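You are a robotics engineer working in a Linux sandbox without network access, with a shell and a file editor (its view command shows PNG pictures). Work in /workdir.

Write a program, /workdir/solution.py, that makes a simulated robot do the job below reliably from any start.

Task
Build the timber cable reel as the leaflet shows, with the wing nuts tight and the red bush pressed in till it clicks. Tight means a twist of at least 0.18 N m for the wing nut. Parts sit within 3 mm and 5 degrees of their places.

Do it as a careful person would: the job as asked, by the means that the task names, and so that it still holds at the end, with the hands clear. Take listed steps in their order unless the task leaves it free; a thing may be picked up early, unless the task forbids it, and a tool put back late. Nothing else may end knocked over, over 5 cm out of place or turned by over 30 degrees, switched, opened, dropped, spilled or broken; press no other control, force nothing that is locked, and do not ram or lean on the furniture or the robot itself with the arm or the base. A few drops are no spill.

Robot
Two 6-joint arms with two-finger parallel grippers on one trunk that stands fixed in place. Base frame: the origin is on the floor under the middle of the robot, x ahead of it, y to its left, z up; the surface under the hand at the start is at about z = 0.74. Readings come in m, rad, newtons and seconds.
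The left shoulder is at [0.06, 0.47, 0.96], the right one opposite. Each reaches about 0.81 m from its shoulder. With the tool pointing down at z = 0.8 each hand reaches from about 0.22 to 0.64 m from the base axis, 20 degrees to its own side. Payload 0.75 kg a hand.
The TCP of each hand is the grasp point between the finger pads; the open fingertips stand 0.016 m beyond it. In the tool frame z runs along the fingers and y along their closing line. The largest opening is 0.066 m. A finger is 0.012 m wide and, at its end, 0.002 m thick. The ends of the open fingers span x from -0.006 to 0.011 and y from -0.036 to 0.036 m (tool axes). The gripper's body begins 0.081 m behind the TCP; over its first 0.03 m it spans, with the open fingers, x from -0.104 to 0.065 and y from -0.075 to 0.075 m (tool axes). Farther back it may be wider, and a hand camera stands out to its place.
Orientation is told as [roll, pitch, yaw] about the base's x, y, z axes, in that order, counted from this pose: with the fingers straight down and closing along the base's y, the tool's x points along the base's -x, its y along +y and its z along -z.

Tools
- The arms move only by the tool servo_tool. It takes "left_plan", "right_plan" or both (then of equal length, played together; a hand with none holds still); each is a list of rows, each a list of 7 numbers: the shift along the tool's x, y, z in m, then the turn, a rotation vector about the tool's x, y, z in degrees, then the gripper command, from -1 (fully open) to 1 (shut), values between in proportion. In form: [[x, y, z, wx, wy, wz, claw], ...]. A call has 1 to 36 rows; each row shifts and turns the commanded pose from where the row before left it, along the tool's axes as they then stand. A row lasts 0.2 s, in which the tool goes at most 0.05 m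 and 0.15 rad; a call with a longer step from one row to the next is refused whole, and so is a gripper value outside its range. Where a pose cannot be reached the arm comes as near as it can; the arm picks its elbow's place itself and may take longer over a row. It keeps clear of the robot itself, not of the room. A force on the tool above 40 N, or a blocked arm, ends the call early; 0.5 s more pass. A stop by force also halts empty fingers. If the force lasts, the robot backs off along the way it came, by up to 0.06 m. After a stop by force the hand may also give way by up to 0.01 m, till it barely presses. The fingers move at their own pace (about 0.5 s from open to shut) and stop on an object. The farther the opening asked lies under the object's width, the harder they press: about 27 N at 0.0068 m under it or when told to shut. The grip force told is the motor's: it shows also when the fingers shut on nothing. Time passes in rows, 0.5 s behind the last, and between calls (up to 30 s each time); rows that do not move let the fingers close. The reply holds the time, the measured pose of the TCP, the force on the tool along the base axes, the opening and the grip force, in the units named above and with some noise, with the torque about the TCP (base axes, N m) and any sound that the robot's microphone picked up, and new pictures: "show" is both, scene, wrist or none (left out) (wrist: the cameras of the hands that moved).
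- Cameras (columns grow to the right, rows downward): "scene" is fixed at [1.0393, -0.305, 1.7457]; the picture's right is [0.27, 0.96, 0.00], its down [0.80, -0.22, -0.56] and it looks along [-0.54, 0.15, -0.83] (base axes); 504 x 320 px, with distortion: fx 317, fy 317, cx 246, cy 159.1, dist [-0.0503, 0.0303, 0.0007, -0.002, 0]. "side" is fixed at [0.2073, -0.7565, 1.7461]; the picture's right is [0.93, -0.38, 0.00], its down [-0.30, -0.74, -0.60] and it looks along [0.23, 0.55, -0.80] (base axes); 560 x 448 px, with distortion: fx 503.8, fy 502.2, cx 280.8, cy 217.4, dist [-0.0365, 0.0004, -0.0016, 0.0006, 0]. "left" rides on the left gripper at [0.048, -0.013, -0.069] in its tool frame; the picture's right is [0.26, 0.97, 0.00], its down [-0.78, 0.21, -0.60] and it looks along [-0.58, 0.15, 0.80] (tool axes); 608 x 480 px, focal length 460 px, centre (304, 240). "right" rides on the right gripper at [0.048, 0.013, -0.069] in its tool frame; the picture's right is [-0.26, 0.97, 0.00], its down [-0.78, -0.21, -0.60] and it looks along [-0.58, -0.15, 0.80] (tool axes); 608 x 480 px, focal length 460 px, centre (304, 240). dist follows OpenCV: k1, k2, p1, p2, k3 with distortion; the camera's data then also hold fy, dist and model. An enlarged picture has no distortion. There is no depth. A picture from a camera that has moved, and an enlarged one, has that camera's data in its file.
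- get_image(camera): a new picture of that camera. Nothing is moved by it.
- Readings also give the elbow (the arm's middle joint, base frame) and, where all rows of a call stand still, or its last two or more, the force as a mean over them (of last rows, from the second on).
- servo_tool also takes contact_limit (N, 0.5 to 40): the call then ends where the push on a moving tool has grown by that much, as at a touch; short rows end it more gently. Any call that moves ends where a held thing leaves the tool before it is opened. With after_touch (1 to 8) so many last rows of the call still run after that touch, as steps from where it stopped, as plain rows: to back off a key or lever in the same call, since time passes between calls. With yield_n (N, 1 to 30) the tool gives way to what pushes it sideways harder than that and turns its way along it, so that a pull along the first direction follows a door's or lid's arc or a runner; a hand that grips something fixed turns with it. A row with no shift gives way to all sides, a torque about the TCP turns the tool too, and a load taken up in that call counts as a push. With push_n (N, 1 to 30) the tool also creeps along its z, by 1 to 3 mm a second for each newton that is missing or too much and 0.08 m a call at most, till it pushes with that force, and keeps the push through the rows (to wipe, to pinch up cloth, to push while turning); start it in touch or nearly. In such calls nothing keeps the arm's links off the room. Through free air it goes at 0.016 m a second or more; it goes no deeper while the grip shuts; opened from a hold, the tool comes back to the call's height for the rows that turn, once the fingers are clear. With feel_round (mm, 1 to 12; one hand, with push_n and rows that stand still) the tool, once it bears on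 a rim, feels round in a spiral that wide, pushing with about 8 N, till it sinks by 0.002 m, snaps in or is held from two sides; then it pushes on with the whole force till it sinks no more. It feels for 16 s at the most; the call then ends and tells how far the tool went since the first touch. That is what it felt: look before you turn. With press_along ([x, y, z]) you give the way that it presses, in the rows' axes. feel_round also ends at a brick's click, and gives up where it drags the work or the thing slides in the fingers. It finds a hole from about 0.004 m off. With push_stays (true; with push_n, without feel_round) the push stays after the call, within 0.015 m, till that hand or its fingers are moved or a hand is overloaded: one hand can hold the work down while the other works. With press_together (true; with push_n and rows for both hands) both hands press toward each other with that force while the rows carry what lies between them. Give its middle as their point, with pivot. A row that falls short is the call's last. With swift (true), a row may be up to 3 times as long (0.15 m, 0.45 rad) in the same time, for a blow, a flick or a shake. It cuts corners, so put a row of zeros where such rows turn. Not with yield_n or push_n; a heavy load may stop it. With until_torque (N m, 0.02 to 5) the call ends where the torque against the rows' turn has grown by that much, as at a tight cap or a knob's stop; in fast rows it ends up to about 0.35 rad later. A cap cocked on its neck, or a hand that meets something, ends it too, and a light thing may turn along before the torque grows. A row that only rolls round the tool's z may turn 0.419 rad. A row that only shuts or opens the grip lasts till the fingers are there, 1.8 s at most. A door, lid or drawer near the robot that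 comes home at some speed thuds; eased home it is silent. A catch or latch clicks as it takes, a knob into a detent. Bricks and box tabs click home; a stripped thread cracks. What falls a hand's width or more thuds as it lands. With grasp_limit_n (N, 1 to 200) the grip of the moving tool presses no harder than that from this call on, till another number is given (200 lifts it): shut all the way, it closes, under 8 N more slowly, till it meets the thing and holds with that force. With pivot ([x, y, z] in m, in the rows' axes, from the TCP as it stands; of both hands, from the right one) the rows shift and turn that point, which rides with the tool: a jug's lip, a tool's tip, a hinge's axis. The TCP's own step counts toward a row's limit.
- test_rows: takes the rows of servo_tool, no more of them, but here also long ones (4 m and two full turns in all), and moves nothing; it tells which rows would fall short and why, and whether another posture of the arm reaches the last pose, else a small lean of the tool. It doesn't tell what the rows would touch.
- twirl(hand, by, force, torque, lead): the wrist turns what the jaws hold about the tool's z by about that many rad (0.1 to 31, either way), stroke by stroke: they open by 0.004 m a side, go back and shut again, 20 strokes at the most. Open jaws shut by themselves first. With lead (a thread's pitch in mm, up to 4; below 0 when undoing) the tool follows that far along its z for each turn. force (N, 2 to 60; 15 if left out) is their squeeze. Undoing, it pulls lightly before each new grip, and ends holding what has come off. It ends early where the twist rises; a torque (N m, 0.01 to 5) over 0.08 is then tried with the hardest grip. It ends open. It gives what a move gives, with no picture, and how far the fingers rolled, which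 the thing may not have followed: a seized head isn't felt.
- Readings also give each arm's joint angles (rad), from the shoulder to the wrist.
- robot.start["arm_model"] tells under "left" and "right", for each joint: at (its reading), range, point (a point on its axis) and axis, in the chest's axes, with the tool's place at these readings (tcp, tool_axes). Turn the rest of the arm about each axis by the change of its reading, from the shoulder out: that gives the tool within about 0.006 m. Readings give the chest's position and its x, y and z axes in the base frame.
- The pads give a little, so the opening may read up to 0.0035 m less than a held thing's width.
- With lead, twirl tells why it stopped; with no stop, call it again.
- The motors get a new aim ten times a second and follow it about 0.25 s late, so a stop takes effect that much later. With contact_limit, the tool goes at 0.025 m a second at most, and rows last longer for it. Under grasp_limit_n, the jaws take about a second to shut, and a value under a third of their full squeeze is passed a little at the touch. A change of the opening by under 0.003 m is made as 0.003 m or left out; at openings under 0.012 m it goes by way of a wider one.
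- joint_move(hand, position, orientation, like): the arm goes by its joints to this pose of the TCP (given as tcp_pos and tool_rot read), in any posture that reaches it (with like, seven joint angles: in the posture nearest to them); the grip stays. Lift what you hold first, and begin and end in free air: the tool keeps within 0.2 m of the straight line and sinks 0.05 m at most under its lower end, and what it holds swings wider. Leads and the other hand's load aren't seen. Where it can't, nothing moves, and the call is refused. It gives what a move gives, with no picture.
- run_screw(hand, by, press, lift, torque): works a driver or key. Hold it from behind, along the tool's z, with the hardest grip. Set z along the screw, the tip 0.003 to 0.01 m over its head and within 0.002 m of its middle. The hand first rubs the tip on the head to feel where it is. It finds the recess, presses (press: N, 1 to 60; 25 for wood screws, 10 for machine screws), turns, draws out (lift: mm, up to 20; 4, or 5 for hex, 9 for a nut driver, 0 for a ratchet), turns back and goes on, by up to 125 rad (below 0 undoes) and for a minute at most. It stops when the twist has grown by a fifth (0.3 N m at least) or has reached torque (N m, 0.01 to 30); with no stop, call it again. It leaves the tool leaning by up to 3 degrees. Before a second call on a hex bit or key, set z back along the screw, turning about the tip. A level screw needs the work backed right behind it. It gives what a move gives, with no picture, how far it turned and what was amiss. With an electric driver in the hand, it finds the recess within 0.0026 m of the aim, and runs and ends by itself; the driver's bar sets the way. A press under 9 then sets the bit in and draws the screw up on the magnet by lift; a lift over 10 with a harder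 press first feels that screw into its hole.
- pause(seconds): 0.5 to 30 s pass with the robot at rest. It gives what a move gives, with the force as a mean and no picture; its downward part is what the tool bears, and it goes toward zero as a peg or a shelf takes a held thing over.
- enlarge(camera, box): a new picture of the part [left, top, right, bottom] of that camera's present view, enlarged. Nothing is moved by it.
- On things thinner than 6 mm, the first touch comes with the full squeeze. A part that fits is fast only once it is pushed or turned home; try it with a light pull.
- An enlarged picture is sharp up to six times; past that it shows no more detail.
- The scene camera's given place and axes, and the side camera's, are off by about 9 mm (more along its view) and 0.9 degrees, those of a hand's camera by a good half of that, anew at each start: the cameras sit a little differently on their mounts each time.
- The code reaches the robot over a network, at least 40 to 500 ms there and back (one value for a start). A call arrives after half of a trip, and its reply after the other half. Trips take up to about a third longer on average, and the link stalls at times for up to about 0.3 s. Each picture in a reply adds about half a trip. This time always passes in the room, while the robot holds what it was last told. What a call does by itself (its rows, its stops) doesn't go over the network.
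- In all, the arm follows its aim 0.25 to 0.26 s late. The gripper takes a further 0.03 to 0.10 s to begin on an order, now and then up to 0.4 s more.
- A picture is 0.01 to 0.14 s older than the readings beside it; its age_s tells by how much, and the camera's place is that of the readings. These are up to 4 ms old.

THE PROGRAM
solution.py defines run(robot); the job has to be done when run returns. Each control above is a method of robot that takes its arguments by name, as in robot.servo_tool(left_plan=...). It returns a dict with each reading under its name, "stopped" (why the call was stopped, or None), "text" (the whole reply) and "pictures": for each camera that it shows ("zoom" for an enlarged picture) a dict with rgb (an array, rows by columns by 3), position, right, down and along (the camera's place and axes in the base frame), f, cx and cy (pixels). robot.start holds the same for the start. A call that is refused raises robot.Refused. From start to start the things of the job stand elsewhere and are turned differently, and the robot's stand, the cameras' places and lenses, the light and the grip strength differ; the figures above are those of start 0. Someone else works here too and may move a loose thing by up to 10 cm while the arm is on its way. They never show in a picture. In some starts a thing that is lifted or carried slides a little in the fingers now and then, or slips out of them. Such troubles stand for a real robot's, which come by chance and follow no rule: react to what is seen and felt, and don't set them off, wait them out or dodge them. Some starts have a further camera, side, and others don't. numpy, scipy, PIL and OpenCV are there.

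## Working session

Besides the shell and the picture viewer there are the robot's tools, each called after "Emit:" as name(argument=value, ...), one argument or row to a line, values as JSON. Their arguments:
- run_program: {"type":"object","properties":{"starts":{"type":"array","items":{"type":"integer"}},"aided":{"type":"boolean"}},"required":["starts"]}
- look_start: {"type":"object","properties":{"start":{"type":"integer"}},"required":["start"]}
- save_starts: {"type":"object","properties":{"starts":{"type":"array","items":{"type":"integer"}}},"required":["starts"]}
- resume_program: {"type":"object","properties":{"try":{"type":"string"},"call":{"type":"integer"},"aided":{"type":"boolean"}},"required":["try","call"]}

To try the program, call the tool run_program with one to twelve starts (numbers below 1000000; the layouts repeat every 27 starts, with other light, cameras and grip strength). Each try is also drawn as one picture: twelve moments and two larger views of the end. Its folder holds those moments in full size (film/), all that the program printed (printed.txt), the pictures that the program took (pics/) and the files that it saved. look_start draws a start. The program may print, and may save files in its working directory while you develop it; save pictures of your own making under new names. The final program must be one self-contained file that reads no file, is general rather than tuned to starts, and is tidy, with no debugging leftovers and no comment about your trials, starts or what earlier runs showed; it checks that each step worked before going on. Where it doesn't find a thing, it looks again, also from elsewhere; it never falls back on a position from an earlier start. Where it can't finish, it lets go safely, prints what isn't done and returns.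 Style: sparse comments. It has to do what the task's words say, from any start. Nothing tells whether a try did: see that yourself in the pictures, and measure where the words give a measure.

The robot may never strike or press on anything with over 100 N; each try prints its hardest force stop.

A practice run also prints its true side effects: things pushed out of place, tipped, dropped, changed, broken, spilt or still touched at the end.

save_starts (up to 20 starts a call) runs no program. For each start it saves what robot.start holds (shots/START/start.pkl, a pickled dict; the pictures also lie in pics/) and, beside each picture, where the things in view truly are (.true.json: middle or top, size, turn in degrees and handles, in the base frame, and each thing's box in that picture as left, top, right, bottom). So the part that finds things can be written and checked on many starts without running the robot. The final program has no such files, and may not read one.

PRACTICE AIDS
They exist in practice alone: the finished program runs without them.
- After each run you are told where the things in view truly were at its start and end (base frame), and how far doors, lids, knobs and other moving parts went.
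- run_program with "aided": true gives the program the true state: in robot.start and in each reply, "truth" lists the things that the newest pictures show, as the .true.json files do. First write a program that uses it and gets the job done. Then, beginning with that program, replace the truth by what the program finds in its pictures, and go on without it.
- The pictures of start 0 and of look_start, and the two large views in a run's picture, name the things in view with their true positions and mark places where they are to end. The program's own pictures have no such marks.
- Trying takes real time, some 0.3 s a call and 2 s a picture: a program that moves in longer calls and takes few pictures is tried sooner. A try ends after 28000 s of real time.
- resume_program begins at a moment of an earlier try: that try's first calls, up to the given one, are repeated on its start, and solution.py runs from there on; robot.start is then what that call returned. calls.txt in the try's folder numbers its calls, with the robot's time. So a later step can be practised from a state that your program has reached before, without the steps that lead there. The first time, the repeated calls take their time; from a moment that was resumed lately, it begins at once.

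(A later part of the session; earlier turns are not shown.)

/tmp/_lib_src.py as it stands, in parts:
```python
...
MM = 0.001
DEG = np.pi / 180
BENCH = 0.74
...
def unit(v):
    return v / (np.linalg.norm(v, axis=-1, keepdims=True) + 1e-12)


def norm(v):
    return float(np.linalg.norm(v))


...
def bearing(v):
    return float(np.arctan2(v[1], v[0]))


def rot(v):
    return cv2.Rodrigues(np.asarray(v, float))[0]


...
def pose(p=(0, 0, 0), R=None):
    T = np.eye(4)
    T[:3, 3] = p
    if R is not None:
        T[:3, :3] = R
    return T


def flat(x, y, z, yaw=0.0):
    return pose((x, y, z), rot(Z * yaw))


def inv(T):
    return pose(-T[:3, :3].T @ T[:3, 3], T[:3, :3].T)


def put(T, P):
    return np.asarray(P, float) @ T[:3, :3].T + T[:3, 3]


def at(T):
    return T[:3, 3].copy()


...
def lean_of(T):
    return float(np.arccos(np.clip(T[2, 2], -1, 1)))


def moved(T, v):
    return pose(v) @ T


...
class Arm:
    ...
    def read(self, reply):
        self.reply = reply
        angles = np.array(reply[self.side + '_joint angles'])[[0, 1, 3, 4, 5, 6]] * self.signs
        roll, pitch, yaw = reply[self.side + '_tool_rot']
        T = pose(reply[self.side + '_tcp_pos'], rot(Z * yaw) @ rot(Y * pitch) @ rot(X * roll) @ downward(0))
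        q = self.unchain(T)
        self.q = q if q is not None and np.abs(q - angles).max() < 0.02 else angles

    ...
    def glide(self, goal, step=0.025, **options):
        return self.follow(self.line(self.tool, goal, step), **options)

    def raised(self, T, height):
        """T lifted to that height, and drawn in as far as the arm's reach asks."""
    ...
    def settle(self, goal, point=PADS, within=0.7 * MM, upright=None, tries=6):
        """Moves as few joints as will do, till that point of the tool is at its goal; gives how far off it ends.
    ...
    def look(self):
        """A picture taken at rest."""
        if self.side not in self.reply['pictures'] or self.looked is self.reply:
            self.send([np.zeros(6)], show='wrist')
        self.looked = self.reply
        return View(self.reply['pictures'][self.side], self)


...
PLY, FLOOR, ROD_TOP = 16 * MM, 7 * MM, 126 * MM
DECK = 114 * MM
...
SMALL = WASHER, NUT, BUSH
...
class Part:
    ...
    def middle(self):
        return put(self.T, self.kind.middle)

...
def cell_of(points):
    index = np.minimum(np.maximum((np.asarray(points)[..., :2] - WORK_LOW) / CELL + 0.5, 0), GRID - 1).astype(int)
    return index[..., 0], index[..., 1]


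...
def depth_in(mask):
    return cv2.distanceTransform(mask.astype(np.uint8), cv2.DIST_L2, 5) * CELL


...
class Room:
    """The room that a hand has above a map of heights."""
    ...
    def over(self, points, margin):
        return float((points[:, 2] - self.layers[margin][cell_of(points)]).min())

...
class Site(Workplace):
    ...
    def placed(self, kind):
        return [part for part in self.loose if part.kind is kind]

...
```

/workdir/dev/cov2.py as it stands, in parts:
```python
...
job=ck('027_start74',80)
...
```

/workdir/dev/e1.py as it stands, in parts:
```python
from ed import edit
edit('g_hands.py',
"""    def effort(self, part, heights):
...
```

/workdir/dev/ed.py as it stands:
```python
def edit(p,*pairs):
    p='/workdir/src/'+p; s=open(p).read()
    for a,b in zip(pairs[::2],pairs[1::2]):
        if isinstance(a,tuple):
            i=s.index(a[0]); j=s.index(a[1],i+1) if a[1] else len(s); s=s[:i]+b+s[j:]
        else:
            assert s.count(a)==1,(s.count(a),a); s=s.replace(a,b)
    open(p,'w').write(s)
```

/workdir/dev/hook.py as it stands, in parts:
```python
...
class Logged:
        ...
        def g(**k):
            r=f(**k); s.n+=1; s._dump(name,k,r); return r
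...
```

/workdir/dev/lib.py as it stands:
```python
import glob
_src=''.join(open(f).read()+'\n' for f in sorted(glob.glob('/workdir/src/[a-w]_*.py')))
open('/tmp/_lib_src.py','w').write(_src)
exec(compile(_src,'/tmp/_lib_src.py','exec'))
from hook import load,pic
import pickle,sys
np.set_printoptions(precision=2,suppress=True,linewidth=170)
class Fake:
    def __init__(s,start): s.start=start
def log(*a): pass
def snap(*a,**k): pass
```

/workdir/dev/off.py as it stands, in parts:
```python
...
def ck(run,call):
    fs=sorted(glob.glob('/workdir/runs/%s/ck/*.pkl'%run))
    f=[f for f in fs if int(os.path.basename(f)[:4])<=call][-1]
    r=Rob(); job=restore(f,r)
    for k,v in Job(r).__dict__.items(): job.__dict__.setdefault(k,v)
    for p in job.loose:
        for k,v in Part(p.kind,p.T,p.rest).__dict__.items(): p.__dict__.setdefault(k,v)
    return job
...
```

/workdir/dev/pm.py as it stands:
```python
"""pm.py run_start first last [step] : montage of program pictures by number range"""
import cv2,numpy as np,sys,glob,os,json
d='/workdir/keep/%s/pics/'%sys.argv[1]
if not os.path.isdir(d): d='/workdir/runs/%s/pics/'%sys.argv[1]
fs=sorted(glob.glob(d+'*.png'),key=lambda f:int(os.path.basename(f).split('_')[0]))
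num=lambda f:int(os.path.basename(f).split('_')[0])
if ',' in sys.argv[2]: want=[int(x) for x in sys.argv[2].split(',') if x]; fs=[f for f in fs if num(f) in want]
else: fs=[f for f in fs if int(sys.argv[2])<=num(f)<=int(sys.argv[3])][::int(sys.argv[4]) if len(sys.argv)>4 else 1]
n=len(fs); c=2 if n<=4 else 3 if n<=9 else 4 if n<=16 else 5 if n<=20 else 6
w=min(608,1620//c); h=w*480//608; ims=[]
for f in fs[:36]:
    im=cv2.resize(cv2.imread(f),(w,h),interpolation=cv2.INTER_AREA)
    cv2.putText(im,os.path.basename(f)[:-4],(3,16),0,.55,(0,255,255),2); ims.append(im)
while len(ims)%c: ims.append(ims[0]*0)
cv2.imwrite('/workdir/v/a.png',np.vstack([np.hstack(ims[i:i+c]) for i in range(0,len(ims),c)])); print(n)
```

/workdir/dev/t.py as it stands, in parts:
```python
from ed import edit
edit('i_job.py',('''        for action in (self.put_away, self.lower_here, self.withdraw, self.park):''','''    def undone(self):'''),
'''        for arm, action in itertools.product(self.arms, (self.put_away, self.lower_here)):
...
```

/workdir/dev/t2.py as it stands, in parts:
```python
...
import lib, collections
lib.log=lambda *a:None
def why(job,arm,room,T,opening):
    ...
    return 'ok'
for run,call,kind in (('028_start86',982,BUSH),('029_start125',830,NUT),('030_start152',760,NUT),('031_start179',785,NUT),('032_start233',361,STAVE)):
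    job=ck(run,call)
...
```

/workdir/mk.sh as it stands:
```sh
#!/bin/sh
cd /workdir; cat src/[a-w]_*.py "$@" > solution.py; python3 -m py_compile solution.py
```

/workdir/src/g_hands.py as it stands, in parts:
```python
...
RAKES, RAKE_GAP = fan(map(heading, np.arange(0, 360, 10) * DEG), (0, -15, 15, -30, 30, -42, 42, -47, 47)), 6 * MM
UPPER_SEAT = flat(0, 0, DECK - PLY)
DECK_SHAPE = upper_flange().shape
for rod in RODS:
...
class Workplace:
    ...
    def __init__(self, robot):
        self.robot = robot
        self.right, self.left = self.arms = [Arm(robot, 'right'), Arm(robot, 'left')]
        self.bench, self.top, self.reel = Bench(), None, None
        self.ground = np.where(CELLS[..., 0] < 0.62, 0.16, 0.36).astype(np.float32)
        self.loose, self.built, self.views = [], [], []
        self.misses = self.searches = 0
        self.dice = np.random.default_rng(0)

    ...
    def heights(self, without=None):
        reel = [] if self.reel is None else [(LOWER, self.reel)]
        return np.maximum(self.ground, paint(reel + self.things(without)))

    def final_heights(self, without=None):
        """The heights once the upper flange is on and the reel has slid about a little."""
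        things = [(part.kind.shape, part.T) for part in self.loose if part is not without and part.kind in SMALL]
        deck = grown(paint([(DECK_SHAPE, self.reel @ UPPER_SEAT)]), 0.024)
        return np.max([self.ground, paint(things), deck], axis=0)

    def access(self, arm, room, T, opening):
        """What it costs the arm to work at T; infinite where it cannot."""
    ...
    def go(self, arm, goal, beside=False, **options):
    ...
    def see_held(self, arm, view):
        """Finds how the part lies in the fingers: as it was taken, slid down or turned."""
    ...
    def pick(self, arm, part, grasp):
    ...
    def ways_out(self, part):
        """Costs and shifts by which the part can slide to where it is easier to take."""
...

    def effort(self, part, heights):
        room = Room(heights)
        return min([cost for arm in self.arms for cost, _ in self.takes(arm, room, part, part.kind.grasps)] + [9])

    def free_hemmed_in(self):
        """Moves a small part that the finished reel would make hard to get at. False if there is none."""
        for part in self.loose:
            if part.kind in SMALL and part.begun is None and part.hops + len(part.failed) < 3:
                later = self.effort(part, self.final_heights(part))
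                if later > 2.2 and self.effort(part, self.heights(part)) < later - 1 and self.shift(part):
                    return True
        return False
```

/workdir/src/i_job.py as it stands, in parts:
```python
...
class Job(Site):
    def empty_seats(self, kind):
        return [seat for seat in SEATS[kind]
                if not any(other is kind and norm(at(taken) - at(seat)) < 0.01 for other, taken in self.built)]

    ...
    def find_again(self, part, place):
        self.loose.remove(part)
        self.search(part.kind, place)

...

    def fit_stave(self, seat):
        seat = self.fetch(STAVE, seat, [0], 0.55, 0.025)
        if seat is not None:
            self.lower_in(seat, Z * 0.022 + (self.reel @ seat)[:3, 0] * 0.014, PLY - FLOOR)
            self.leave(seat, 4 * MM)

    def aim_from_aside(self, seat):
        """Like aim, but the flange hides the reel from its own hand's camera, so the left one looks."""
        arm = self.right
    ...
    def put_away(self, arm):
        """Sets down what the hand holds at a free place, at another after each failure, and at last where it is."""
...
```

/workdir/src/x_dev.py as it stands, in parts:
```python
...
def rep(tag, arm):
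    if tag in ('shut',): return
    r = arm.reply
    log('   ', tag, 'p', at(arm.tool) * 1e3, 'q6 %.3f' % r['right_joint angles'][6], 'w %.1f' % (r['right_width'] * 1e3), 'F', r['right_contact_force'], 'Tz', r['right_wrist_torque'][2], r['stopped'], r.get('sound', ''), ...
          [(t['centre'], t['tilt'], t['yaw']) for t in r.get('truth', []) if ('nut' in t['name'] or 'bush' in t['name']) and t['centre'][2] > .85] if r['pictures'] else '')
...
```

```bash
cd /workdir; cut -c1-190 runs/037_start128/dbg.txt | head -120; ls runs/037_start128/pics; cd dev; python3 pm.py 037_start128 0 100
```

```text
284 647 resumed /workdir/runs/031_start128/ck/0284_0.4448_-0.5829.pkl
284 647 drop 0.866604052436781
284 647 pick right stave [214.9  23.6 740. ] tilt 30 q [1.1 0.9 1.  0.5 1.5 1. ]
286 658   see stave 0.94 82 [-1.2 -0.3  3.5  3.6  4.1  2.4]
287 660   settle 0 [-0.7  0.9  1.2  1.6  7.5 -7.7] -1.1
288 661   settle 0 [ 0.3  0.2  1.4 -6.2 -4.3 -4.3] -1.4
289 662   grip 15.2 27.2 [-0.2 -0.2 -1.4  6.2  4.3  4.3] False 25
298 692   closer stave [204.1  11.5 740. ] [740.] []
299 696   tumbled [(np.float64(0.72), array([202. ,  14.4, 754.1]), 93), (np.float64(0.72), array([204.5,  14.8, 751. ]), 90)]
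299 696   found stave 0.72 [202.   14.4 754.1] 93 True
299 696 === step 7 cpu 20 pics 5
299 696 fetch stave inf
299 696 shift stave []
299 696 TROUBLE Trouble('no hand can move the stave') 
299 696 === step 7 cpu 20 pics 5
299 696 fetch stave inf
299 696 shift stave []
299 696 TROUBLE Trouble('no hand can move the stave') 
299 696 === step 7 cpu 21 pics 5
299 696 fetch stave inf
299 696 shift stave []
299 696 rake left stave [233.7  38.1 763.7] [-0.4 -0.3 -0.9] [40.  0.  0.] -0.39
300 724   see stave 0.95 61 [ 4.4 -0.7 -8.  67.4 15.2 17. ]
302 728   settle 0 [ 0.6  0.4 -0.   0.4 -7.  -4.4] 8.7
304 729   touch 5.5 [  2.4  -4.6   7.7 -13.7  13.8  23.7] [-3.9, 8.3, 21.1]
305 731     raked p [276.3  35.9 760.7] q6 -0.794 w 65.8 F [1.0, -0.5, 0.2] Tz 0.02 None  sl [  3.9  -7.8 -16.4   3.6   5.7  -5.7] 
308 742   closer stave [206.5  16.9 740. ] [740.] []
309 746   tumbled [(np.float64(0.71), array([207. ,  17.2, 752.3]), 90), (np.float64(0.7), array([207.2,  17.5, 751.6]), 91)]
309 746   found stave 0.71 [207.   17.2 752.3] 90 True
309 746 === step 7 cpu 50 pics 9
309 746 fetch stave inf
309 746 shift stave []
309 746 TROUBLE Trouble('no hand can move the stave') 
309 746 === step 7 cpu 50 pics 9
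309 746 fetch stave inf
309 746 shift stave []
309 746 TROUBLE Trouble('no hand can move the stave') 
309 746 === step 7 cpu 50 pics 9
309 746 fetch stave inf
309 746 shift stave []
309 746 rake left stave [218.6  46.5 768.7] [-0.3  0.  -1. ] [29.   7.8  0. ] -0.34
310 778   see stave 0.75 93 [  3.6  -0.8   0.3  33.6 -69.1  20.5]
312 781   settle 0 [-0.6 -1.  -0.  -5.4 -1.1 -3. ] 6.7
314 782   touch 5.5 [ 1.8 -0.7  4.9 -6.7 -0.6  0.7] [-4.0, 9.9, 16.4]
315 784     raked p [239.   48.5 772.5] q6 -0.794 w 65.8 F [-0.2, -0.9, -0.1] Tz -0.01 None  sl [23.8  2.2 -6.9  9.3 -1.5  4.1] 
318 795   closer stave [207.4  14.1 740. ] [740.] [(0.33, array([206.7,  13.2, 748.1]))]
319 798   tumbled [(np.float64(0.77), array([209.3,  14.3, 749.7]), 94), (np.float64(0.77), array([209.3,  14.4, 751. ]), 94)]
319 798   found stave 0.77 [209.3  14.3 749.7] 94 True
319 798 === step 7 cpu 80 pics 13
319 798 fetch stave inf
319 798 shift stave []
319 798 TROUBLE Trouble('no hand can move the stave') 
319 798 === step 7 cpu 80 pics 13
319 798 fetch stave inf
319 798 shift stave []
319 798 TROUBLE Trouble('no hand can move the stave') 
319 798 === step 7 cpu 80 pics 13
319 798 fetch stave inf
319 798 shift stave []
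319 798 rake left stave [222.3  34.4 762.3] [-0.5 -0.4 -0.7] [30.  0.  0.] -0.25
320 826   see stave 0.67 91 [ 2.6 -1.  -0.8 16.  -4.  20.7]
322 829   settle 0 [-0.6  0.4 -0.   6.  -3.8 -3.3] 11.4
324 831   touch 5.5 [  4.1  -6.4  10.9 -31.4   5.9  13.2] [-0.9, 5.1, 26.7]
325 832     raked p [247.8  21.4 773.4] q6 -0.794 w 65.8 F [-0.2, 0.3, 0.7] Tz 0.02 None  sl [22.9  1.5 -2.6  7.5 -3.9  0.1] 
328 843   closer stave [221.2   8.4 740. ] [740.] [(0.37, array([222.4,   7.9, 748.1]))]
329 846   tumbled [(np.float64(0.86), array([222.7,   8.7, 752.2]), 90), (np.float64(0.85), array([222.7,   8.7, 752.2]), 90)]
329 846   found stave 0.86 [222.7   8.7 752.2] 90 True
329 846 === step 7 cpu 108 pics 17
329 846 fetch stave inf
329 846 shift stave [('left', 8.75), ('left', 9.1)]
329 846 pick left stave [187.6 -27.  752.2] tilt 45 q [-0.9  0.7  1.7 -1.   1.   2.3]
330 867   see stave 0.67 123 [ 9.2  5.9 -1.9 31.  14.8 -0.9]
331 868   settle 0 [-1.1  0.1  0.2  1.9 -0.9 -4.3] -0.2
332 870   settle 0 [ 0.7 -0.2  0.8 -0.  -1.3 -3.1] -0.8
333 871   grip 59.0 27.1 [-0.7  0.2 -0.8  0.   1.3  3.1] False 24
334 872 set left [482.  -8. 740.] q [-0.6  0.9  1.2 -0.9  0.8 -1.6]
336 882   held [0.47, 0.67] 228 [ -5.9  -0.5  16.6  -2.7 244.6   5.9]
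337 884   settle 0 [ 1.9  0.3 -0.   2.8 -1.7  6.7] 3.6
340 887   touch 9.000000000000002 [ -1.9   0.1  -4.7  -4.3   6.6 -10.1] [-0.8, 1.8, 6.5]
341 888   HEARD  thud
342 889 === step 7 cpu 109 pics 19
342 889 fetch stave inf
342 889 shift stave [('right', 0.83), ('left', 2.72)]
342 889 pick right stave [479.6  -8.2 740. ] tilt 15 q [ 0.9  1.   0.6 -0.2  1.3 -2.2]
344 902   see stave 0.1 92 [  -9.3  -10.7    5.9    1.4   -1.7 -209.5]
345 903   see stave 0.19 72 [  21.4   28.4    0.4   -0.1   -0.  -184.9]
345 903 TROUBLE Lost('the stave was lost from sight') 
348 920   closer stave [476.1   3.5 740. ] [740.] [(0.69, array([478.2,   6.6, 748.1]))]
348 920   found stave 0.69 [478.2   6.6 748.1] 90 True
348 920 === step 7 cpu 113 pics 23
348 920 fetch stave inf
348 920 shift stave [('left', 5.73), ('left', 7.77)]
348 920 pick left stave [478.2 -43.4 748.1] tilt 60 q [-0.7  0.9  1.2 -0.6  0.8 -1.8]
349 926   see stave 0.77 108 [  1.3  -0.9   4.  -80.6 -25.4  -2.7]
351 928   settle 1 [-1.6  0.   0.5  3.1  2.2 -4.7] -0.5
354 931   settle 2 [-0.5  0.4 -0.  -3.9  3.9 -7.9] 2.4
356 932   touch 5.5 [ 0.5  0.3 -0.5  3.6  6.6 20.4] [-2.9, 4.9, 11.2]
357 934   grip 59.2 27.1 [ 0.5  0.3 -0.5  3.6  6.6 20.4] True 19
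358 936 set left [494. -36. 740.] q [-0.6  1.   1.1 -1.4  0.8  1.9]
360 944   held [0.77, 0.94] 148 [  1.3   0.3   1.1  10.  -81.5  -6. ]
361 946   settle 0 [-2.3 -0.3 -0.   2.6  0.1 -6.1] 7.6
363 947   touch 5.5 [ 3.4  0.4  1.3 -7.3 -0.8  9.7] [-1.6, 2.7, 6.1]
365 950 === step 7 cpu 114 pics 25
365 950 fetch stave 0.64
365 950 pick right stave [497.5 -35.9 740. ] tilt 15 q [ 0.8  1.   0.8 -0.1  1.2 -2.2]
367 962   see stave 0.98 51 [ 0.8  1.3  1.8  2.   1.2 29.8]
368 963   settle 0 [ 0.2 -1.1  0.5  1.1 -1.1 -0.3] -0.4
371 966   settle 2 [-0.1  0.3  1.6  4.1 -8.7  1.8] -1.5
372 967   grip 15.2 27.1 [ 0.2 -0.3 -1.5 -4.1  8.7 -1.8] False 25
373 969 Traceback (most recent call last):
  File "solution.py", line 2734, in run
    if 'experiment' in globals(): experiment(job)
                                  ~~~~~~~~~~^^^^^
  File "solution.py", line 2762, in experiment
    print(job.work())
          ~~~~~~~~^^
  File "solution.py", line 2622, in work
    if not self.step():
           ~~~~~~~~~^^
  File "solution.py", line 2731, in stepped
329_right.json
329_right.png
339_right.json
339_right.png
340_right.json
340_right.png
342_left.json
342_left.png
343_left.json
343_left.png
345_left.json
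345_left.png
353_left.json
353_left.png
354_left.json
354_left.png
355_left.json
355_left.png
356_left.json
356_left.png
364_left.json
364_left.png
365_left.json
365_left.png
366_left.json
366_left.png
367_left.json
367_left.png
375_left.json
375_left.png
376_left.json
376_left.png
377_left.json
377_left.png
378_left.json
378_left.png
385_left.json
385_left.png
393_right.json
393_right.png
394_right.json
394_right.png
395_right.json
395_right.png
397_left.json
397_left.png
399_left.json
399_left.png
410_left.json
410_left.png
417_right.json
417_right.pngTraceback (most recent call last):
  File "/workdir/dev/pm.py", line 15, in <module>
    cv2.imwrite('/workdir/v/a.png',np.vstack([np.hstack(ims[i:i+c]) for i in range(0,len(ims),c)])); print(n)
                                   ~~~~~~~~~^^^^^^^^^^^^^^^^^^^^^^^^^^^^^^^^^^^^^^^^^^^^^^^^^^^^^^
    return _nx.concatenate(arrs, 0, dtype=dtype, casting=casting)
           ~~~~~~~~~~~~~~~^^^^^^^^^^^^^^^^^^^^^^^^^^^^^^^^^^^^^^^
ValueError: need at least one array to concatenate
```

```bash
cd /workdir/dev; python3 pm.py 037_start128 339 397; cat sn.py | head -20
```

```text
22
import sys,glob,cv2,numpy as np
run=sys.argv[1]; ims=[]
for a in sys.argv[2:]:
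    for f in sorted(glob.glob(f'/workdir/runs/{run}/snaps/{int(a.split("_")[0]):04d}_{a.split("_")[1] if "_" in a else "*"}.jpg')): ims.append(cv2.imread(f))
n=len(ims); c=1 if n==1 else 2 if n<=4 else 3
if n>1: ims=[cv2.resize(i,None,fx=.8 if n<=4 else .6,fy=.8 if n<=4 else .6,interpolation=cv2.INTER_AREA) for i in ims]
while len(ims)%c: ims.append(ims[0]*0)
cv2.imwrite('/workdir/v/a.png',np.vstack([np.hstack(ims[i:i+c]) for i in range(0,len(ims),c)]))
```

View /workdir/v/a.png

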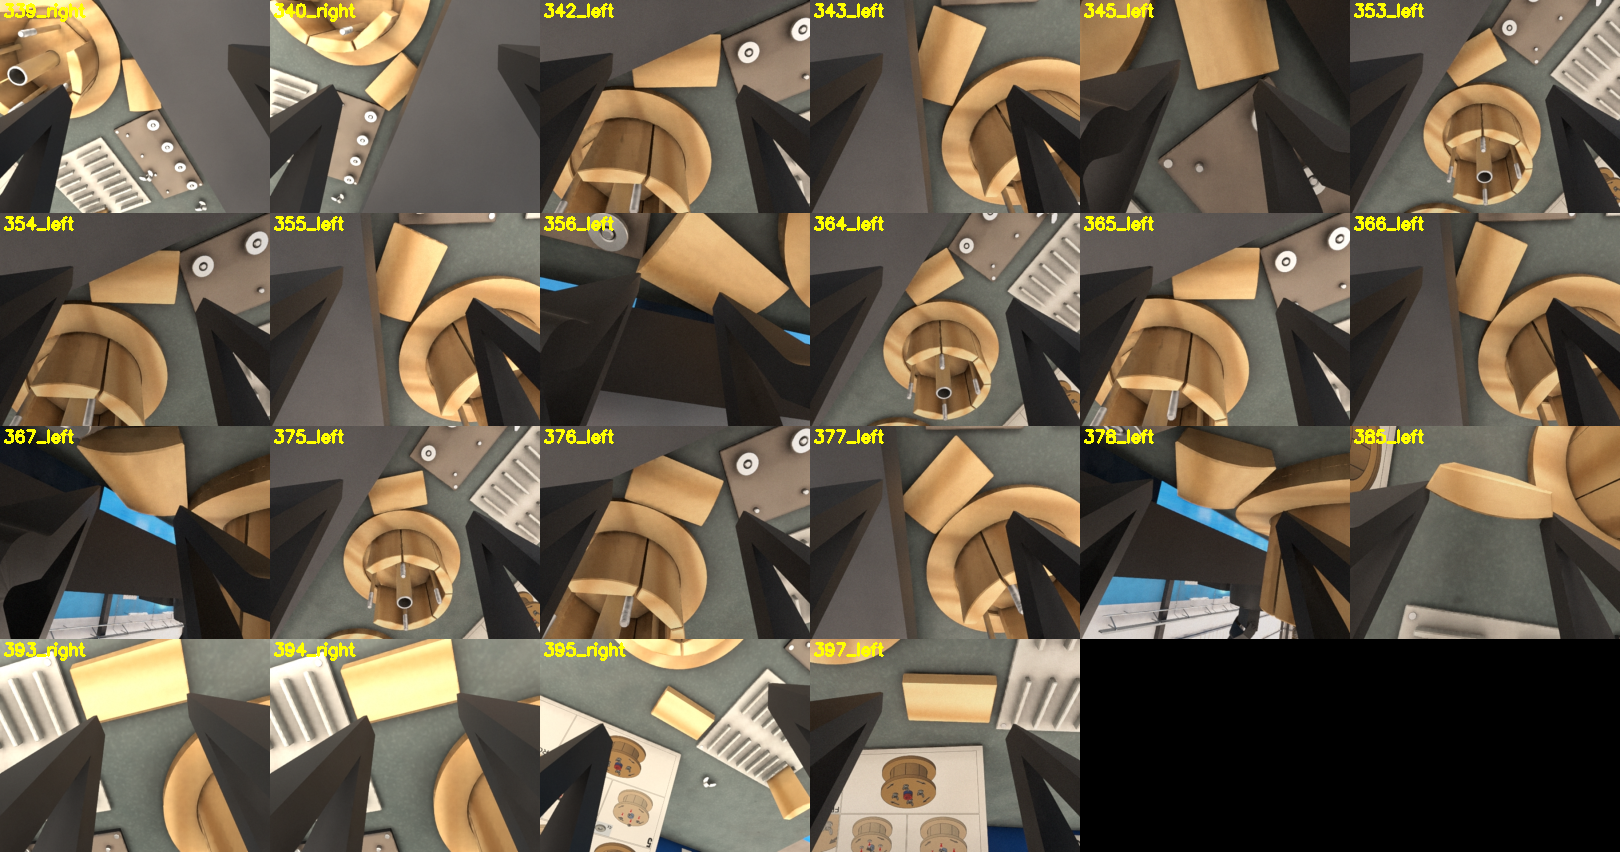

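```bash
cd /workdir/dev; python3 - <<'E'
from ed import edit
edit('g_hands.py',"""    def effort(self, part, heights):
""",'''    def too_far(self, part):
        return part.kind in SMALL and min(norm((part.middle - arm.base)[:2]) for arm in self.arms) > 0.7

    def plan_sweep(self, part, stave):
        """The arm, its grasp, the stave's pose behind the part and the shift that sweeps the part in; or None."""
        room, passing, plans = Room(self.heights(stave)), Room(self.heights(part)), []
        takes = [(cost, arm, grasp) for arm in self.arms for cost, grasp in self.takes(arm, room, stave, STAVE.grasps)]
        for (more, way), lean, aside in itertools.product(self.ways_out(part), (0, 0.2, 0.4), (0, -0.012, 0.012)):
            face = flat(*part.middle[:2], part.support + 5 * MM, bearing(-way)) @ pose((part.kind.radius + 2 * MM, aside, 0))
            start, way = face @ pose(R=rot(-Y * lean)) @ pose(X * 8.5 * MM), way + unit(way) * 0.01
            poses = [moved(start, way * share) for share in (0, 0.33, 0.66, 1)]
            if more < 0 and all(passing.over(put(T, STAVE.skin), 6) > 0 for T in poses):
                plans += [(more + 0.2 * cost + lean + 15 * abs(aside), arm, grasp, poses, way) for cost, arm, grasp in takes]
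        for _, arm, grasp, poses, way in sorted(plans, key=first):
            if all(self.access(arm, room, T @ grasp.T, grasp.width) < 3.5 for T in poses):
                log('sweep', arm.side, at(poses[0]) * 1e3, round(lean_of(poses[0]), 2), way * 1e3, round(_, 2), round(grasp.tilt / DEG), grasp.width)
                return arm, grasp, poses[0], way

    def sweep_in(self, part, stave):
        """Sweeps a part nearer with the foot of a stave, which stays in the hand; gives where to, or None."""
        plan = self.plan_sweep(part, stave)
        if plan:
            arm, grasp, start, way = plan
            self.sweeps += 1
            self.pick(arm, stave, grasp)
            self.go(arm, arm.raised(moved(start @ inv(arm.held), Z * 0.03), 0), rest=1, show='wrist')
            self.see_held(arm, arm.look())
            tool = start @ inv(arm.held)
            arm.glide(tool, 0.01)
            arm.settle(tool, at(arm.held), within=3 * MM, upright=2 * MM, tries=3)
            arm.glide(moved(tool, way), 0.006)
            rep('swept', arm)
            arm.glide(arm.raised(moved(tool, 0.9 * way), tool[2, 3] + 0.03), 0.012)
            return part.middle + 0.85 * way

    def effort(self, part, heights):
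''',"self.misses = self.searches = 0","self.misses = self.searches = self.sweeps = 0",
"""            if part.kind in SMALL and part.begun is None and part.hops + len(part.failed) < 3:
""","""            waits = self.too_far(part) and self.placed(STAVE)
            if part.kind in SMALL and part.begun is None and part.hops + len(part.failed) < 3 and not waits:
""")
edit('i_job.py',"""    def fit_stave(self, seat):
""","""    def fit_stave(self, seat):
        if len(self.empty_seats(STAVE)) == 1 and self.sweeps < 4:
            for part, stave in itertools.product(filter(self.too_far, self.loose), self.placed(STAVE)):
                place = self.sweep_in(part, stave)
                if place is not None:
                    self.put_away(self.right if self.right.part else self.left)
                    return self.find_again(part, place)
""")
E
cat > t8.py <<'E'
from off import *
import lib
lib.log=lambda *a:print('   ',*a)
np.set_printoptions(precision=1,suppress=True)
for run in sys.argv[1:]:
    for f in sorted(glob.glob('/workdir/runs/%s/ck/*.pkl'%run)):
        n=int(os.path.basename(f)[:4]); job=ck(run,n)
        if len(job.empty_seats(STAVE))==1:
            for part in filter(job.too_far,job.loose):
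                for st in job.placed(STAVE):
                    t=time.time(); pl=job.plan_sweep(part,st); print(run,n,part.middle*1e3,st.middle*1e3,pl is not None,round(time.time()-t,1))
                    if pl:
                        T=part.T; part.T=moved(T,.85*pl[3]); print('   after', job.effort(part,job.final_heights(part))); part.T=T
        if not job.empty_seats(STAVE): break
E
python3 t8.py 032_start206 032_start260 032_start287 029_start109 028_start82
```

```text
032_start206 441 [638.3 -38.9 748. ] [580.  160.4 796. ] False 0.2
032_start206 457 [638.3 -38.9 748. ] [395.4 -93.4 790. ] False 0.3
032_start260 302 [636.8 -38.7 748. ] [579.6 160.4 796. ] False 0.2
032_start260 317 [636.8 -38.7 748. ] [396.  -92.7 790. ] False 0.3
032_start287 314 [637.6 -40.2 748. ] [580.2 159.4 796. ] False 0.2
032_start287 329 [637.6 -40.2 748. ] [395.9 -91.4 790. ] False 0.3
    sweep left [663.3  50.7 748.3] 0.4 [-20.7  77.3   0. ] -0.9 30 0.0162
029_start109 268 [655.9  78.2 748. ] [528.3 204.7 796. ] True 0.3
   after 1.864912720925421
    sweep left [684.4  90.2 748.3] 0.4 [-70.   0.   0.] -0.31 30 0.0162
029_start109 281 [655.9  78.2 748. ] [233.2 -23.2 790. ] True 0.3
   after 2.1043475737043935
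    sweep left [687.5  83.9 745. ] 0.0 [-77.3  20.7   0. ] -0.81 45 0.0597
028_start82 333 [656.2  79.8 748. ] [528.7 206.1 796. ] True 0.3
   after 1.8009970624859735
    sweep left [684.8  91.8 748.3] 0.4 [-65.   0.   0.] -0.32 30 0.0162
028_start82 354 [656.2  79.8 748. ] [238.6 -20.3 790. ] True 0.4
   after 2.274184504491323
```

```bash
cd /workdir/dev; cat > t9.py <<'E'
from off import *
import lib, collections
lib.log=lambda *a:None
exec(open('t2.py').read().split('for run,call')[0].split("lib.log=lambda *a:None")[1])
np.set_printoptions(precision=1,suppress=True)
job=ck('032_start206',457); part=next(filter(job.too_far,job.loose)); stave=job.placed(STAVE)[0]; arm=job.right
room, passing = Room(job.heights(stave)), Room(job.heights(part))
takes=job.takes(arm,room,stave,STAVE.grasps); print([(round(c,1),round(g.tilt/DEG),g.width) for c,g in takes], at(job.reel))
W=job.ways_out(part)
for a in np.arange(150,315,15):
  ws=[(m,w) for m,w in W if abs((bearing(w)/DEG-a+180)%360-180)<1]
  print(a,[(round(norm(w)*1e3),round(m,1)) for m,w in ws][::3])
  for more,way in ws[2:3]:
    for lean, aside in itertools.product((0, 0.2, 0.4), (0, -0.012, 0.012)):
        face = flat(*part.middle[:2], part.support + 5 * MM, bearing(-way)) @ pose((part.kind.radius + 2 * MM, aside, 0))
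        start, w = face @ pose(R=rot(-Y * lean)) @ pose(X * 8.5 * MM), way + unit(way) * 0.01
        poses = [moved(start, w * share) for share in (0, 0.33, 0.66, 1)]
        ov=[round(passing.over(put(T, STAVE.skin), 6)*1e3) for T in poses]
        C=collections.Counter(next((x for x in (why(job,arm,room,T@g.T,g.width) for T in poses) if x!='ok'),'ok') for c,g in takes)
        if min(ov)>-2: print('    ',lean,aside,ov,dict(C))
E
python3 t9.py
```

```text
[(np.float64(0.1), 15, 0.0162), (np.float64(0.6), 30, 0.0162), (np.float64(0.6), 15, 0.0162), (np.float64(1.2), 0, 0.0162), (np.float64(1.3), 15, 0.0162), (np.float64(1.7), 30, 0.0162), (np.float64(2.1), 45, 0.0162), (np.float64(2.2), 45, 0.0597), (np.float64(2.4), 0, 0.0162), (np.float64(2.8), 15, 0.0162), (np.float64(2.8), 60, 0.0597), (np.float64(3.3), 45, 0.0162)] [ 0.5 -0.3  0.7]
150 []
165 [(20, 0.0)]
180 [(20, -0.2), (35, -0.5), (50, -0.8), (65, -1.1)]
     0 -0.012 [5, 5, -1, -1] {'reach': 12}
     0.2 -0.012 [5, 5, -1, -1] {'reach': 12}
     0.4 -0.012 [5, 5, -1, -1] {'reach': 12}
195 [(20, -0.4), (35, -0.8), (50, -1.3), (65, -1.7)]
     0 -0.012 [5, 5, -1, -1] {'reach': 12}
     0.2 -0.012 [5, 5, -1, -1] {'reach': 12}
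     0.4 -0.012 [5, 5, -1, -1] {'reach': 12}
210 [(20, -0.5), (35, -1.1), (50, -1.6), (65, -2.0)]
     0 -0.012 [5, 5, -1, -1] {'reach': 12}
     0.2 -0.012 [5, 5, -1, -1] {'reach': 12}
     0.4 -0.012 [5, 5, -1, -1] {'reach': 12}
225 [(20, -0.6), (35, -1.2), (50, -1.7), (65, -2.1)]
     0 0 [5, -1, -1, -1] {'reach': 12}
     0 -0.012 [5, 5, -1, -1] {'reach': 12}
     0.2 0 [5, -1, -1, -1] {'reach': 12}
     0.2 -0.012 [5, 5, -1, 1] {'reach': 12}
     0.4 0 [5, -1, -1, -1] {'reach': 12}
     0.4 -0.012 [5, 5, -1, 3] {'reach': 12}
240 [(20, -0.7), (35, -1.2), (50, -1.6), (65, -1.9)]
     0 -0.012 [5, -1, -1, -1] {'reach': 12}
     0.2 -0.012 [5, -1, -1, 5] {'reach': 12}
     0.4 -0.012 [5, -1, -1, 5] {'reach': 12}
255 [(20, -0.6), (35, -1.1), (50, -1.4), (65, -1.7)]
     0 -0.012 [-1, -1, -1, 5] {'reach': 12}
     0.2 -0.012 [-1, -1, 1, 5] {'reach': 12}
     0.4 -0.012 [-1, -1, 3, 5] {'reach': 10, 'ok': 2}
270 [(20, -0.6), (35, -0.9), (50, -1.1), (65, -1.3)]
     0 -0.012 [-1, -1, -1, 5] {'reach': 12}
     0.2 -0.012 [-1, -1, 1, 5] {'reach': 12}
     0.4 -0.012 [-1, -1, 3, 5] {'reach': 10, 'ok': 2}
285 [(20, -0.4), (35, -0.6), (50, -0.7), (65, -0.8)]
300 [(20, -0.3), (35, -0.3), (50, -0.3), (65, -0.2)]
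```

```bash
cd /workdir/dev; python3 - <<'E'
from ed import edit
edit('g_hands.py',("        for (more, way), lean, aside in itertools.product(self.ways_out(part), (0, 0.2, 0.4)","        for _, arm, grasp, poses, way in sorted"),
"""        for (more, way), (extra, foot) in itertools.product(self.ways_out(part), SWEEPS):
            behind = np.max((part.middle - put(part.T, part.kind.skin)) @ unit(way)) + 7 * MM
            start = flat(*part.middle[:2], part.support, bearing(-way)) @ pose(X * behind) @ foot
            poses = [moved(start, (way + unit(way) * 0.01) * share) for share in (0, 0.33, 0.66, 1)]
            if more < 0 and all(passing.over(put(T, STAVE.skin), 6) > 0 for T in poses):
                plans += [(more + extra + 0.2 * cost, arm, grasp, poses) for cost, arm, grasp in takes]
""","for _, arm, grasp, poses, way in sorted(plans, key=first):","for _, arm, grasp, poses in sorted(plans, key=first):",
"round(lean_of(poses[0]), 2), way * 1e3,","round(lean_of(poses[0]), 2), (at(poses[-1]) - at(poses[0])) * 1e3,",
"return arm, grasp, poses[0], way","return arm, grasp, poses[0], at(poses[-1]) - at(poses[0])",
"UPPER_SEAT = flat(0, 0, DECK - PLY)\n","""# Costs and poses of a sweeping stave, from the place on the bench under the foot of its flat face.
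SWEEPS = [(lean + 15 * abs(aside) + 100 * height, pose((0, aside, height), rot(-Y * lean)) @ pose(X * 8.5 * MM))
          for lean in (0, 0.2, 0.35, 0.5) for aside in (0, -0.012, 0.012) for height in (5 * MM, 8 * MM)]
UPPER_SEAT = flat(0, 0, DECK - PLY)
""")
E
python3 t8.py 032_start206 032_start260 032_start287 029_start109 028_start82
cat > t10.py <<'E'
from off import *
import lib
lib.log=lambda *a:None
np.set_printoptions(precision=0,suppress=True)
rng=np.random.default_rng(0); res=[]
for run in sys.argv[1:]:
    cks=[]
    for f in sorted(glob.glob('/workdir/runs/%s/ck/*.pkl'%run)):
        n=int(os.path.basename(f)[:4]); job=ck(run,n)
        if len(job.empty_seats(STAVE))==1: cks.append(job)
        if not job.empty_seats(STAVE): break
    if not cks: continue
    job=cks[0]; p=job.placed(NUT)[0]
    free=depth_in(job.top&(job.heights(p)==0))
    for k in range(6):
        for _ in range(2000):
            xy=np.array([rng.uniform(.58,.69),rng.uniform(-.2,.2)]); d=min(norm(xy-a.base[:2]) for a in job.arms)
            if free[cell_of(xy)]>.025 and d>.7: break
        else: continue
        T=flat(*xy,BENCH,rng.uniform(0,7))@p.rest.T; ok=[]
        for j in cks:
            q=j.placed(NUT)[0]; q.T=T
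            ok.append(j.plan_sweep(q,j.placed(STAVE)[0]) is not None)
        res.append((round(d,3),any(ok),round(job.effort(p,job.heights(p)),1),run))
for r in sorted(res): print(r)
E
python3 t10.py 030_start110 030_start111 030_start112 030_start113 030_start114 030_start115 031_start119 031_start120 031_start121
```

```text
032_start206 441 [638.3 -38.9 748. ] [580.  160.4 796. ] False 0.6
    sweep right [666.8 -43.7 752.1] 0.5 [-77.3 -20.7   0. ] -0.34 15 0.0162
032_start206 457 [638.3 -38.9 748. ] [395.4 -93.4 790. ] True 0.9
   after 9
032_start260 302 [636.8 -38.7 748. ] [579.6 160.4 796. ] False 0.6
    sweep right [665.3 -43.4 752.1] 0.5 [-77.3 -20.7   0. ] -0.36 15 0.0162
032_start260 317 [636.8 -38.7 748. ] [396.  -92.7 790. ] True 0.8
   after 9
032_start287 314 [637.6 -40.2 748. ] [580.2 159.4 796. ] False 0.7
    sweep right [666.7 -44.8 752.1] 0.5 [-77.3 -20.7   0. ] -0.37 15 0.0162
032_start287 329 [637.6 -40.2 748. ] [395.9 -91.4 790. ] True 0.8
   after 9
    sweep left [662.8  52.4 747.9] 0.35 [-20.7  77.3   0. ] -0.45 30 0.0162
029_start109 268 [655.9  78.2 748. ] [528.3 204.7 796. ] True 1.7
   after 1.864912720925421
    sweep left [662.7  52.9 749.1] 0.5 [-20.7  77.3   0. ] -0.39 15 0.0162
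029_start109 281 [655.9  78.2 748. ] [233.2 -23.2 790. ] True 2.1
   after 1.864912720925421
    sweep left [663.1  54.4 747.9] 0.35 [-20.7  77.3   0. ] -0.48 30 0.0162
028_start82 333 [656.2  79.8 748. ] [528.7 206.1 796. ] True 2.8
   after 2.0754055716839264
    sweep left [662.9  54.9 749.1] 0.5 [-20.7  77.3   0. ] -0.43 15 0.0162
028_start82 354 [656.2  79.8 748. ] [238.6 -20.3 790. ] True 2.5
   after 2.0754055716839264
(0.701, True, np.float64(3.2), '031_start121')
(0.702, True, np.float64(2.8), '030_start113')
(0.702, True, 9, '030_start111')
(0.703, True, np.float64(2.1), '030_start114')
(0.703, True, np.float64(2.6), '031_start121')
(0.704, True, np.float64(2.4), '031_start121')
(0.704, True, 9, '030_start115')
(0.705, True, np.float64(2.4), '030_start113')
(0.705, True, np.float64(2.4), '030_start114')
(0.705, True, np.float64(2.9), '031_start119')
(0.705, True, 9, '030_start115')
(0.706, True, np.float64(2.7), '030_start113')
(0.706, True, np.float64(3.5), '031_start121')
(0.706, True, 9, '030_start111')
(0.707, True, np.float64(1.8), '030_start112')
(0.707, True, np.float64(3.0), '030_start113')
(0.707, True, np.float64(3.3), '030_start114')
(0.707, True, np.float64(3.6), '031_start120')
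(0.707, True, 9, '030_start111')
(0.708, True, np.float64(2.8), '030_start113')
(0.709, True, np.float64(2.9), '031_start119')
(0.709, True, 9, '030_start115')
(0.71, True, np.float64(2.9), '030_start114')
(0.71, True, np.float64(2.9), '031_start120')
(0.712, True, np.float64(2.7), '031_start121')
(0.712, True, 9, '030_start111')
(0.713, True, np.float64(3.2), '030_start113')
(0.714, True, np.float64(2.5), '030_start114')
(0.715, True, np.float64(5.2), '031_start121')
(0.716, True, np.float64(3.0), '030_start112')
(0.717, True, 9, '030_start111')
(0.718, True, np.float64(3.1), '031_start120')
(0.719, True, np.float64(3.7), '031_start120')
(0.72, True, np.float64(4.1), '030_start114')
(0.72, True, 9, '030_start115')
(0.722, True, np.float64(4.0), '030_start112')
(0.723, True, np.float64(6.4), '030_start112')
(0.723, True, 9, '030_start110')
(0.724, True, np.float64(6.9), '030_start112')
(0.724, True, 9, '030_start110')
(0.725, True, np.float64(4.9), '030_start112')
(0.727, True, 9, '030_start110')
(0.731, True, 9, '030_start115')
(0.735, True, 9, '030_start110')
(0.736, True, 9, '030_start115')
(0.736, True, 9, '031_start119')
(0.739, True, 9, '031_start120')
(0.743, True, 9, '031_start119')
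(0.75, True, 9, '030_start111')
(0.751, True, 9, '031_start119')
(0.755, True, 9, '030_start110')
(0.76, True, 9, '031_start120')
(0.764, True, 9, '030_start110')
(0.767, True, 9, '031_start119')
```

```bash
cd /workdir; grep -n "^317 " keep/032_start260/dbg.txt | head -2;  grep -E "^ *(31[5-9]|32[0-9]) " runs/032_start260/calls.txt | tr '\n' ';'; echo "032_start260 317" > dev/resume.txt; ./mk.sh src/x_dev.py
```

```text
281:317 741 === step 8 cpu 59 pics 84
282:317 741 fetch stave 0.57
315 737.7 s servo_tool;316 739.1 s servo_tool;317 740.9 s servo_tool;318 747.1 s servo_tool;319 752.3 s servo_tool;320 753.7 s servo_tool;321 755.3 s servo_tool;322 756.7 s servo_tool;323 758.2 s servo_tool;324 762.6 s servo_tool;325 764.4 s servo_tool;326 765.3 s servo_tool;327 766.3 s servo_tool;328 767.2 s servo_tool;329 768.2 s servo_tool;
```

Emit:
resume_program(
  try="032_start260",
  call=317,
)

```text
start 260: the program ran to its end; ended at 2062 s after 604 calls; force stops 4, the hardest at 42 N; side effects: none; picture: runs/038_start260/film.png
truly, at the start (base frame, m): lower flange middle [0.513, -0.205, 0.803], turned -92.0 degrees; spindle tube middle [0.54, -0.417, 0.797], turned -112.0 degrees; upper flange middle [0.521, -0.592, 0.756], turned 8.0 degrees; stave middle [0.485, 0.007, 0.796], turned -90.0 degrees; stave middle [0.485, 0.059, 0.796], turned -90.0 degrees; stave middle [0.485, 0.111, 0.796], turned -90.0 degrees; stave middle [0.485, 0.163, 0.796], turned -90.0 degrees; stave middle [0.58, 0.007, 0.796], turned -90.0 degrees; stave middle [0.58, 0.059, 0.796], turned -90.0 degrees; stave middle [0.58, 0.111, 0.796], turned -90.0 degrees; stave middle [0.58, 0.163, 0.796], turned -90.0 degrees; thick washer middle [0.325, -0.005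, 0.758], turned -90.0 degrees; thick washer middle [0.325, 0.055, 0.758], turned -90.0 degrees; thick washer middle [0.325, 0.115, 0.758], turned -90.0 degrees; thick washer middle [0.325, 0.175, 0.758], turned -90.0 degrees; wing nut middle [0.484, -0.041, 0.748], turned 38.0 degrees
truly, at the end (base frame, m): lower flange middle [0.459, -0.261, 0.803], turned -91.0 degrees; spindle tube middle [0.459, -0.261, 0.804], turned -113.0 degrees; upper flange middle [0.459, -0.261, 0.854], turned 0.0 degrees; stave middle [0.431, -0.328, 0.797], turned -113.0 degrees; stave middle [0.485, -0.328, 0.797], turned -68.0 degrees; stave middle [0.526, -0.234, 0.797], turned 22.0 degrees; stave middle [0.433, -0.194, 0.797], turned 111.0 degrees; stave middle [0.525, -0.29, 0.797], turned -23.0 degrees; stave middle [0.487, -0.195, 0.797], turned 67.0 degrees; stave middle [0.393, -0.232, 0.797], turned 157.0 degrees; stave middle [0.392, -0.289, 0.797], turned -158.0 degrees; thick washer middle [0.499, -0.301, 0.856], turned -99.0 degrees; thick washer middle [0.499, -0.222, 0.856], turned -15.0 degrees; thick washer middle [0.419, -0.3, 0.856], turned -83.0 degrees; thick washer middle [0.42, -0.221, 0.856], turned -98.0 degrees; wing nut middle [0.42, -0.221, 0.868], turned 113.0 degrees
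key [ 604.4 -686.1] 740.9
/workdir/runs/032_start260/ck/0317_0.6047_-0.6860.pkl
Setback: the fingers do not get round the wing nut.
Setback: the fingers missed the washer.
Setback: the fingers missed the wing nut.
A wing nut is tight at 0.31 N m.
Setback: the wing nut was lost from sight.
A wing nut is tight at 0.29 N m.
A wing nut is tight at 0.30 N m.
A wing nut is tight at 0.28 N m.
The reel is built.
built 19 calls 921 pics 114 cpu 90 clock 2061.9
```

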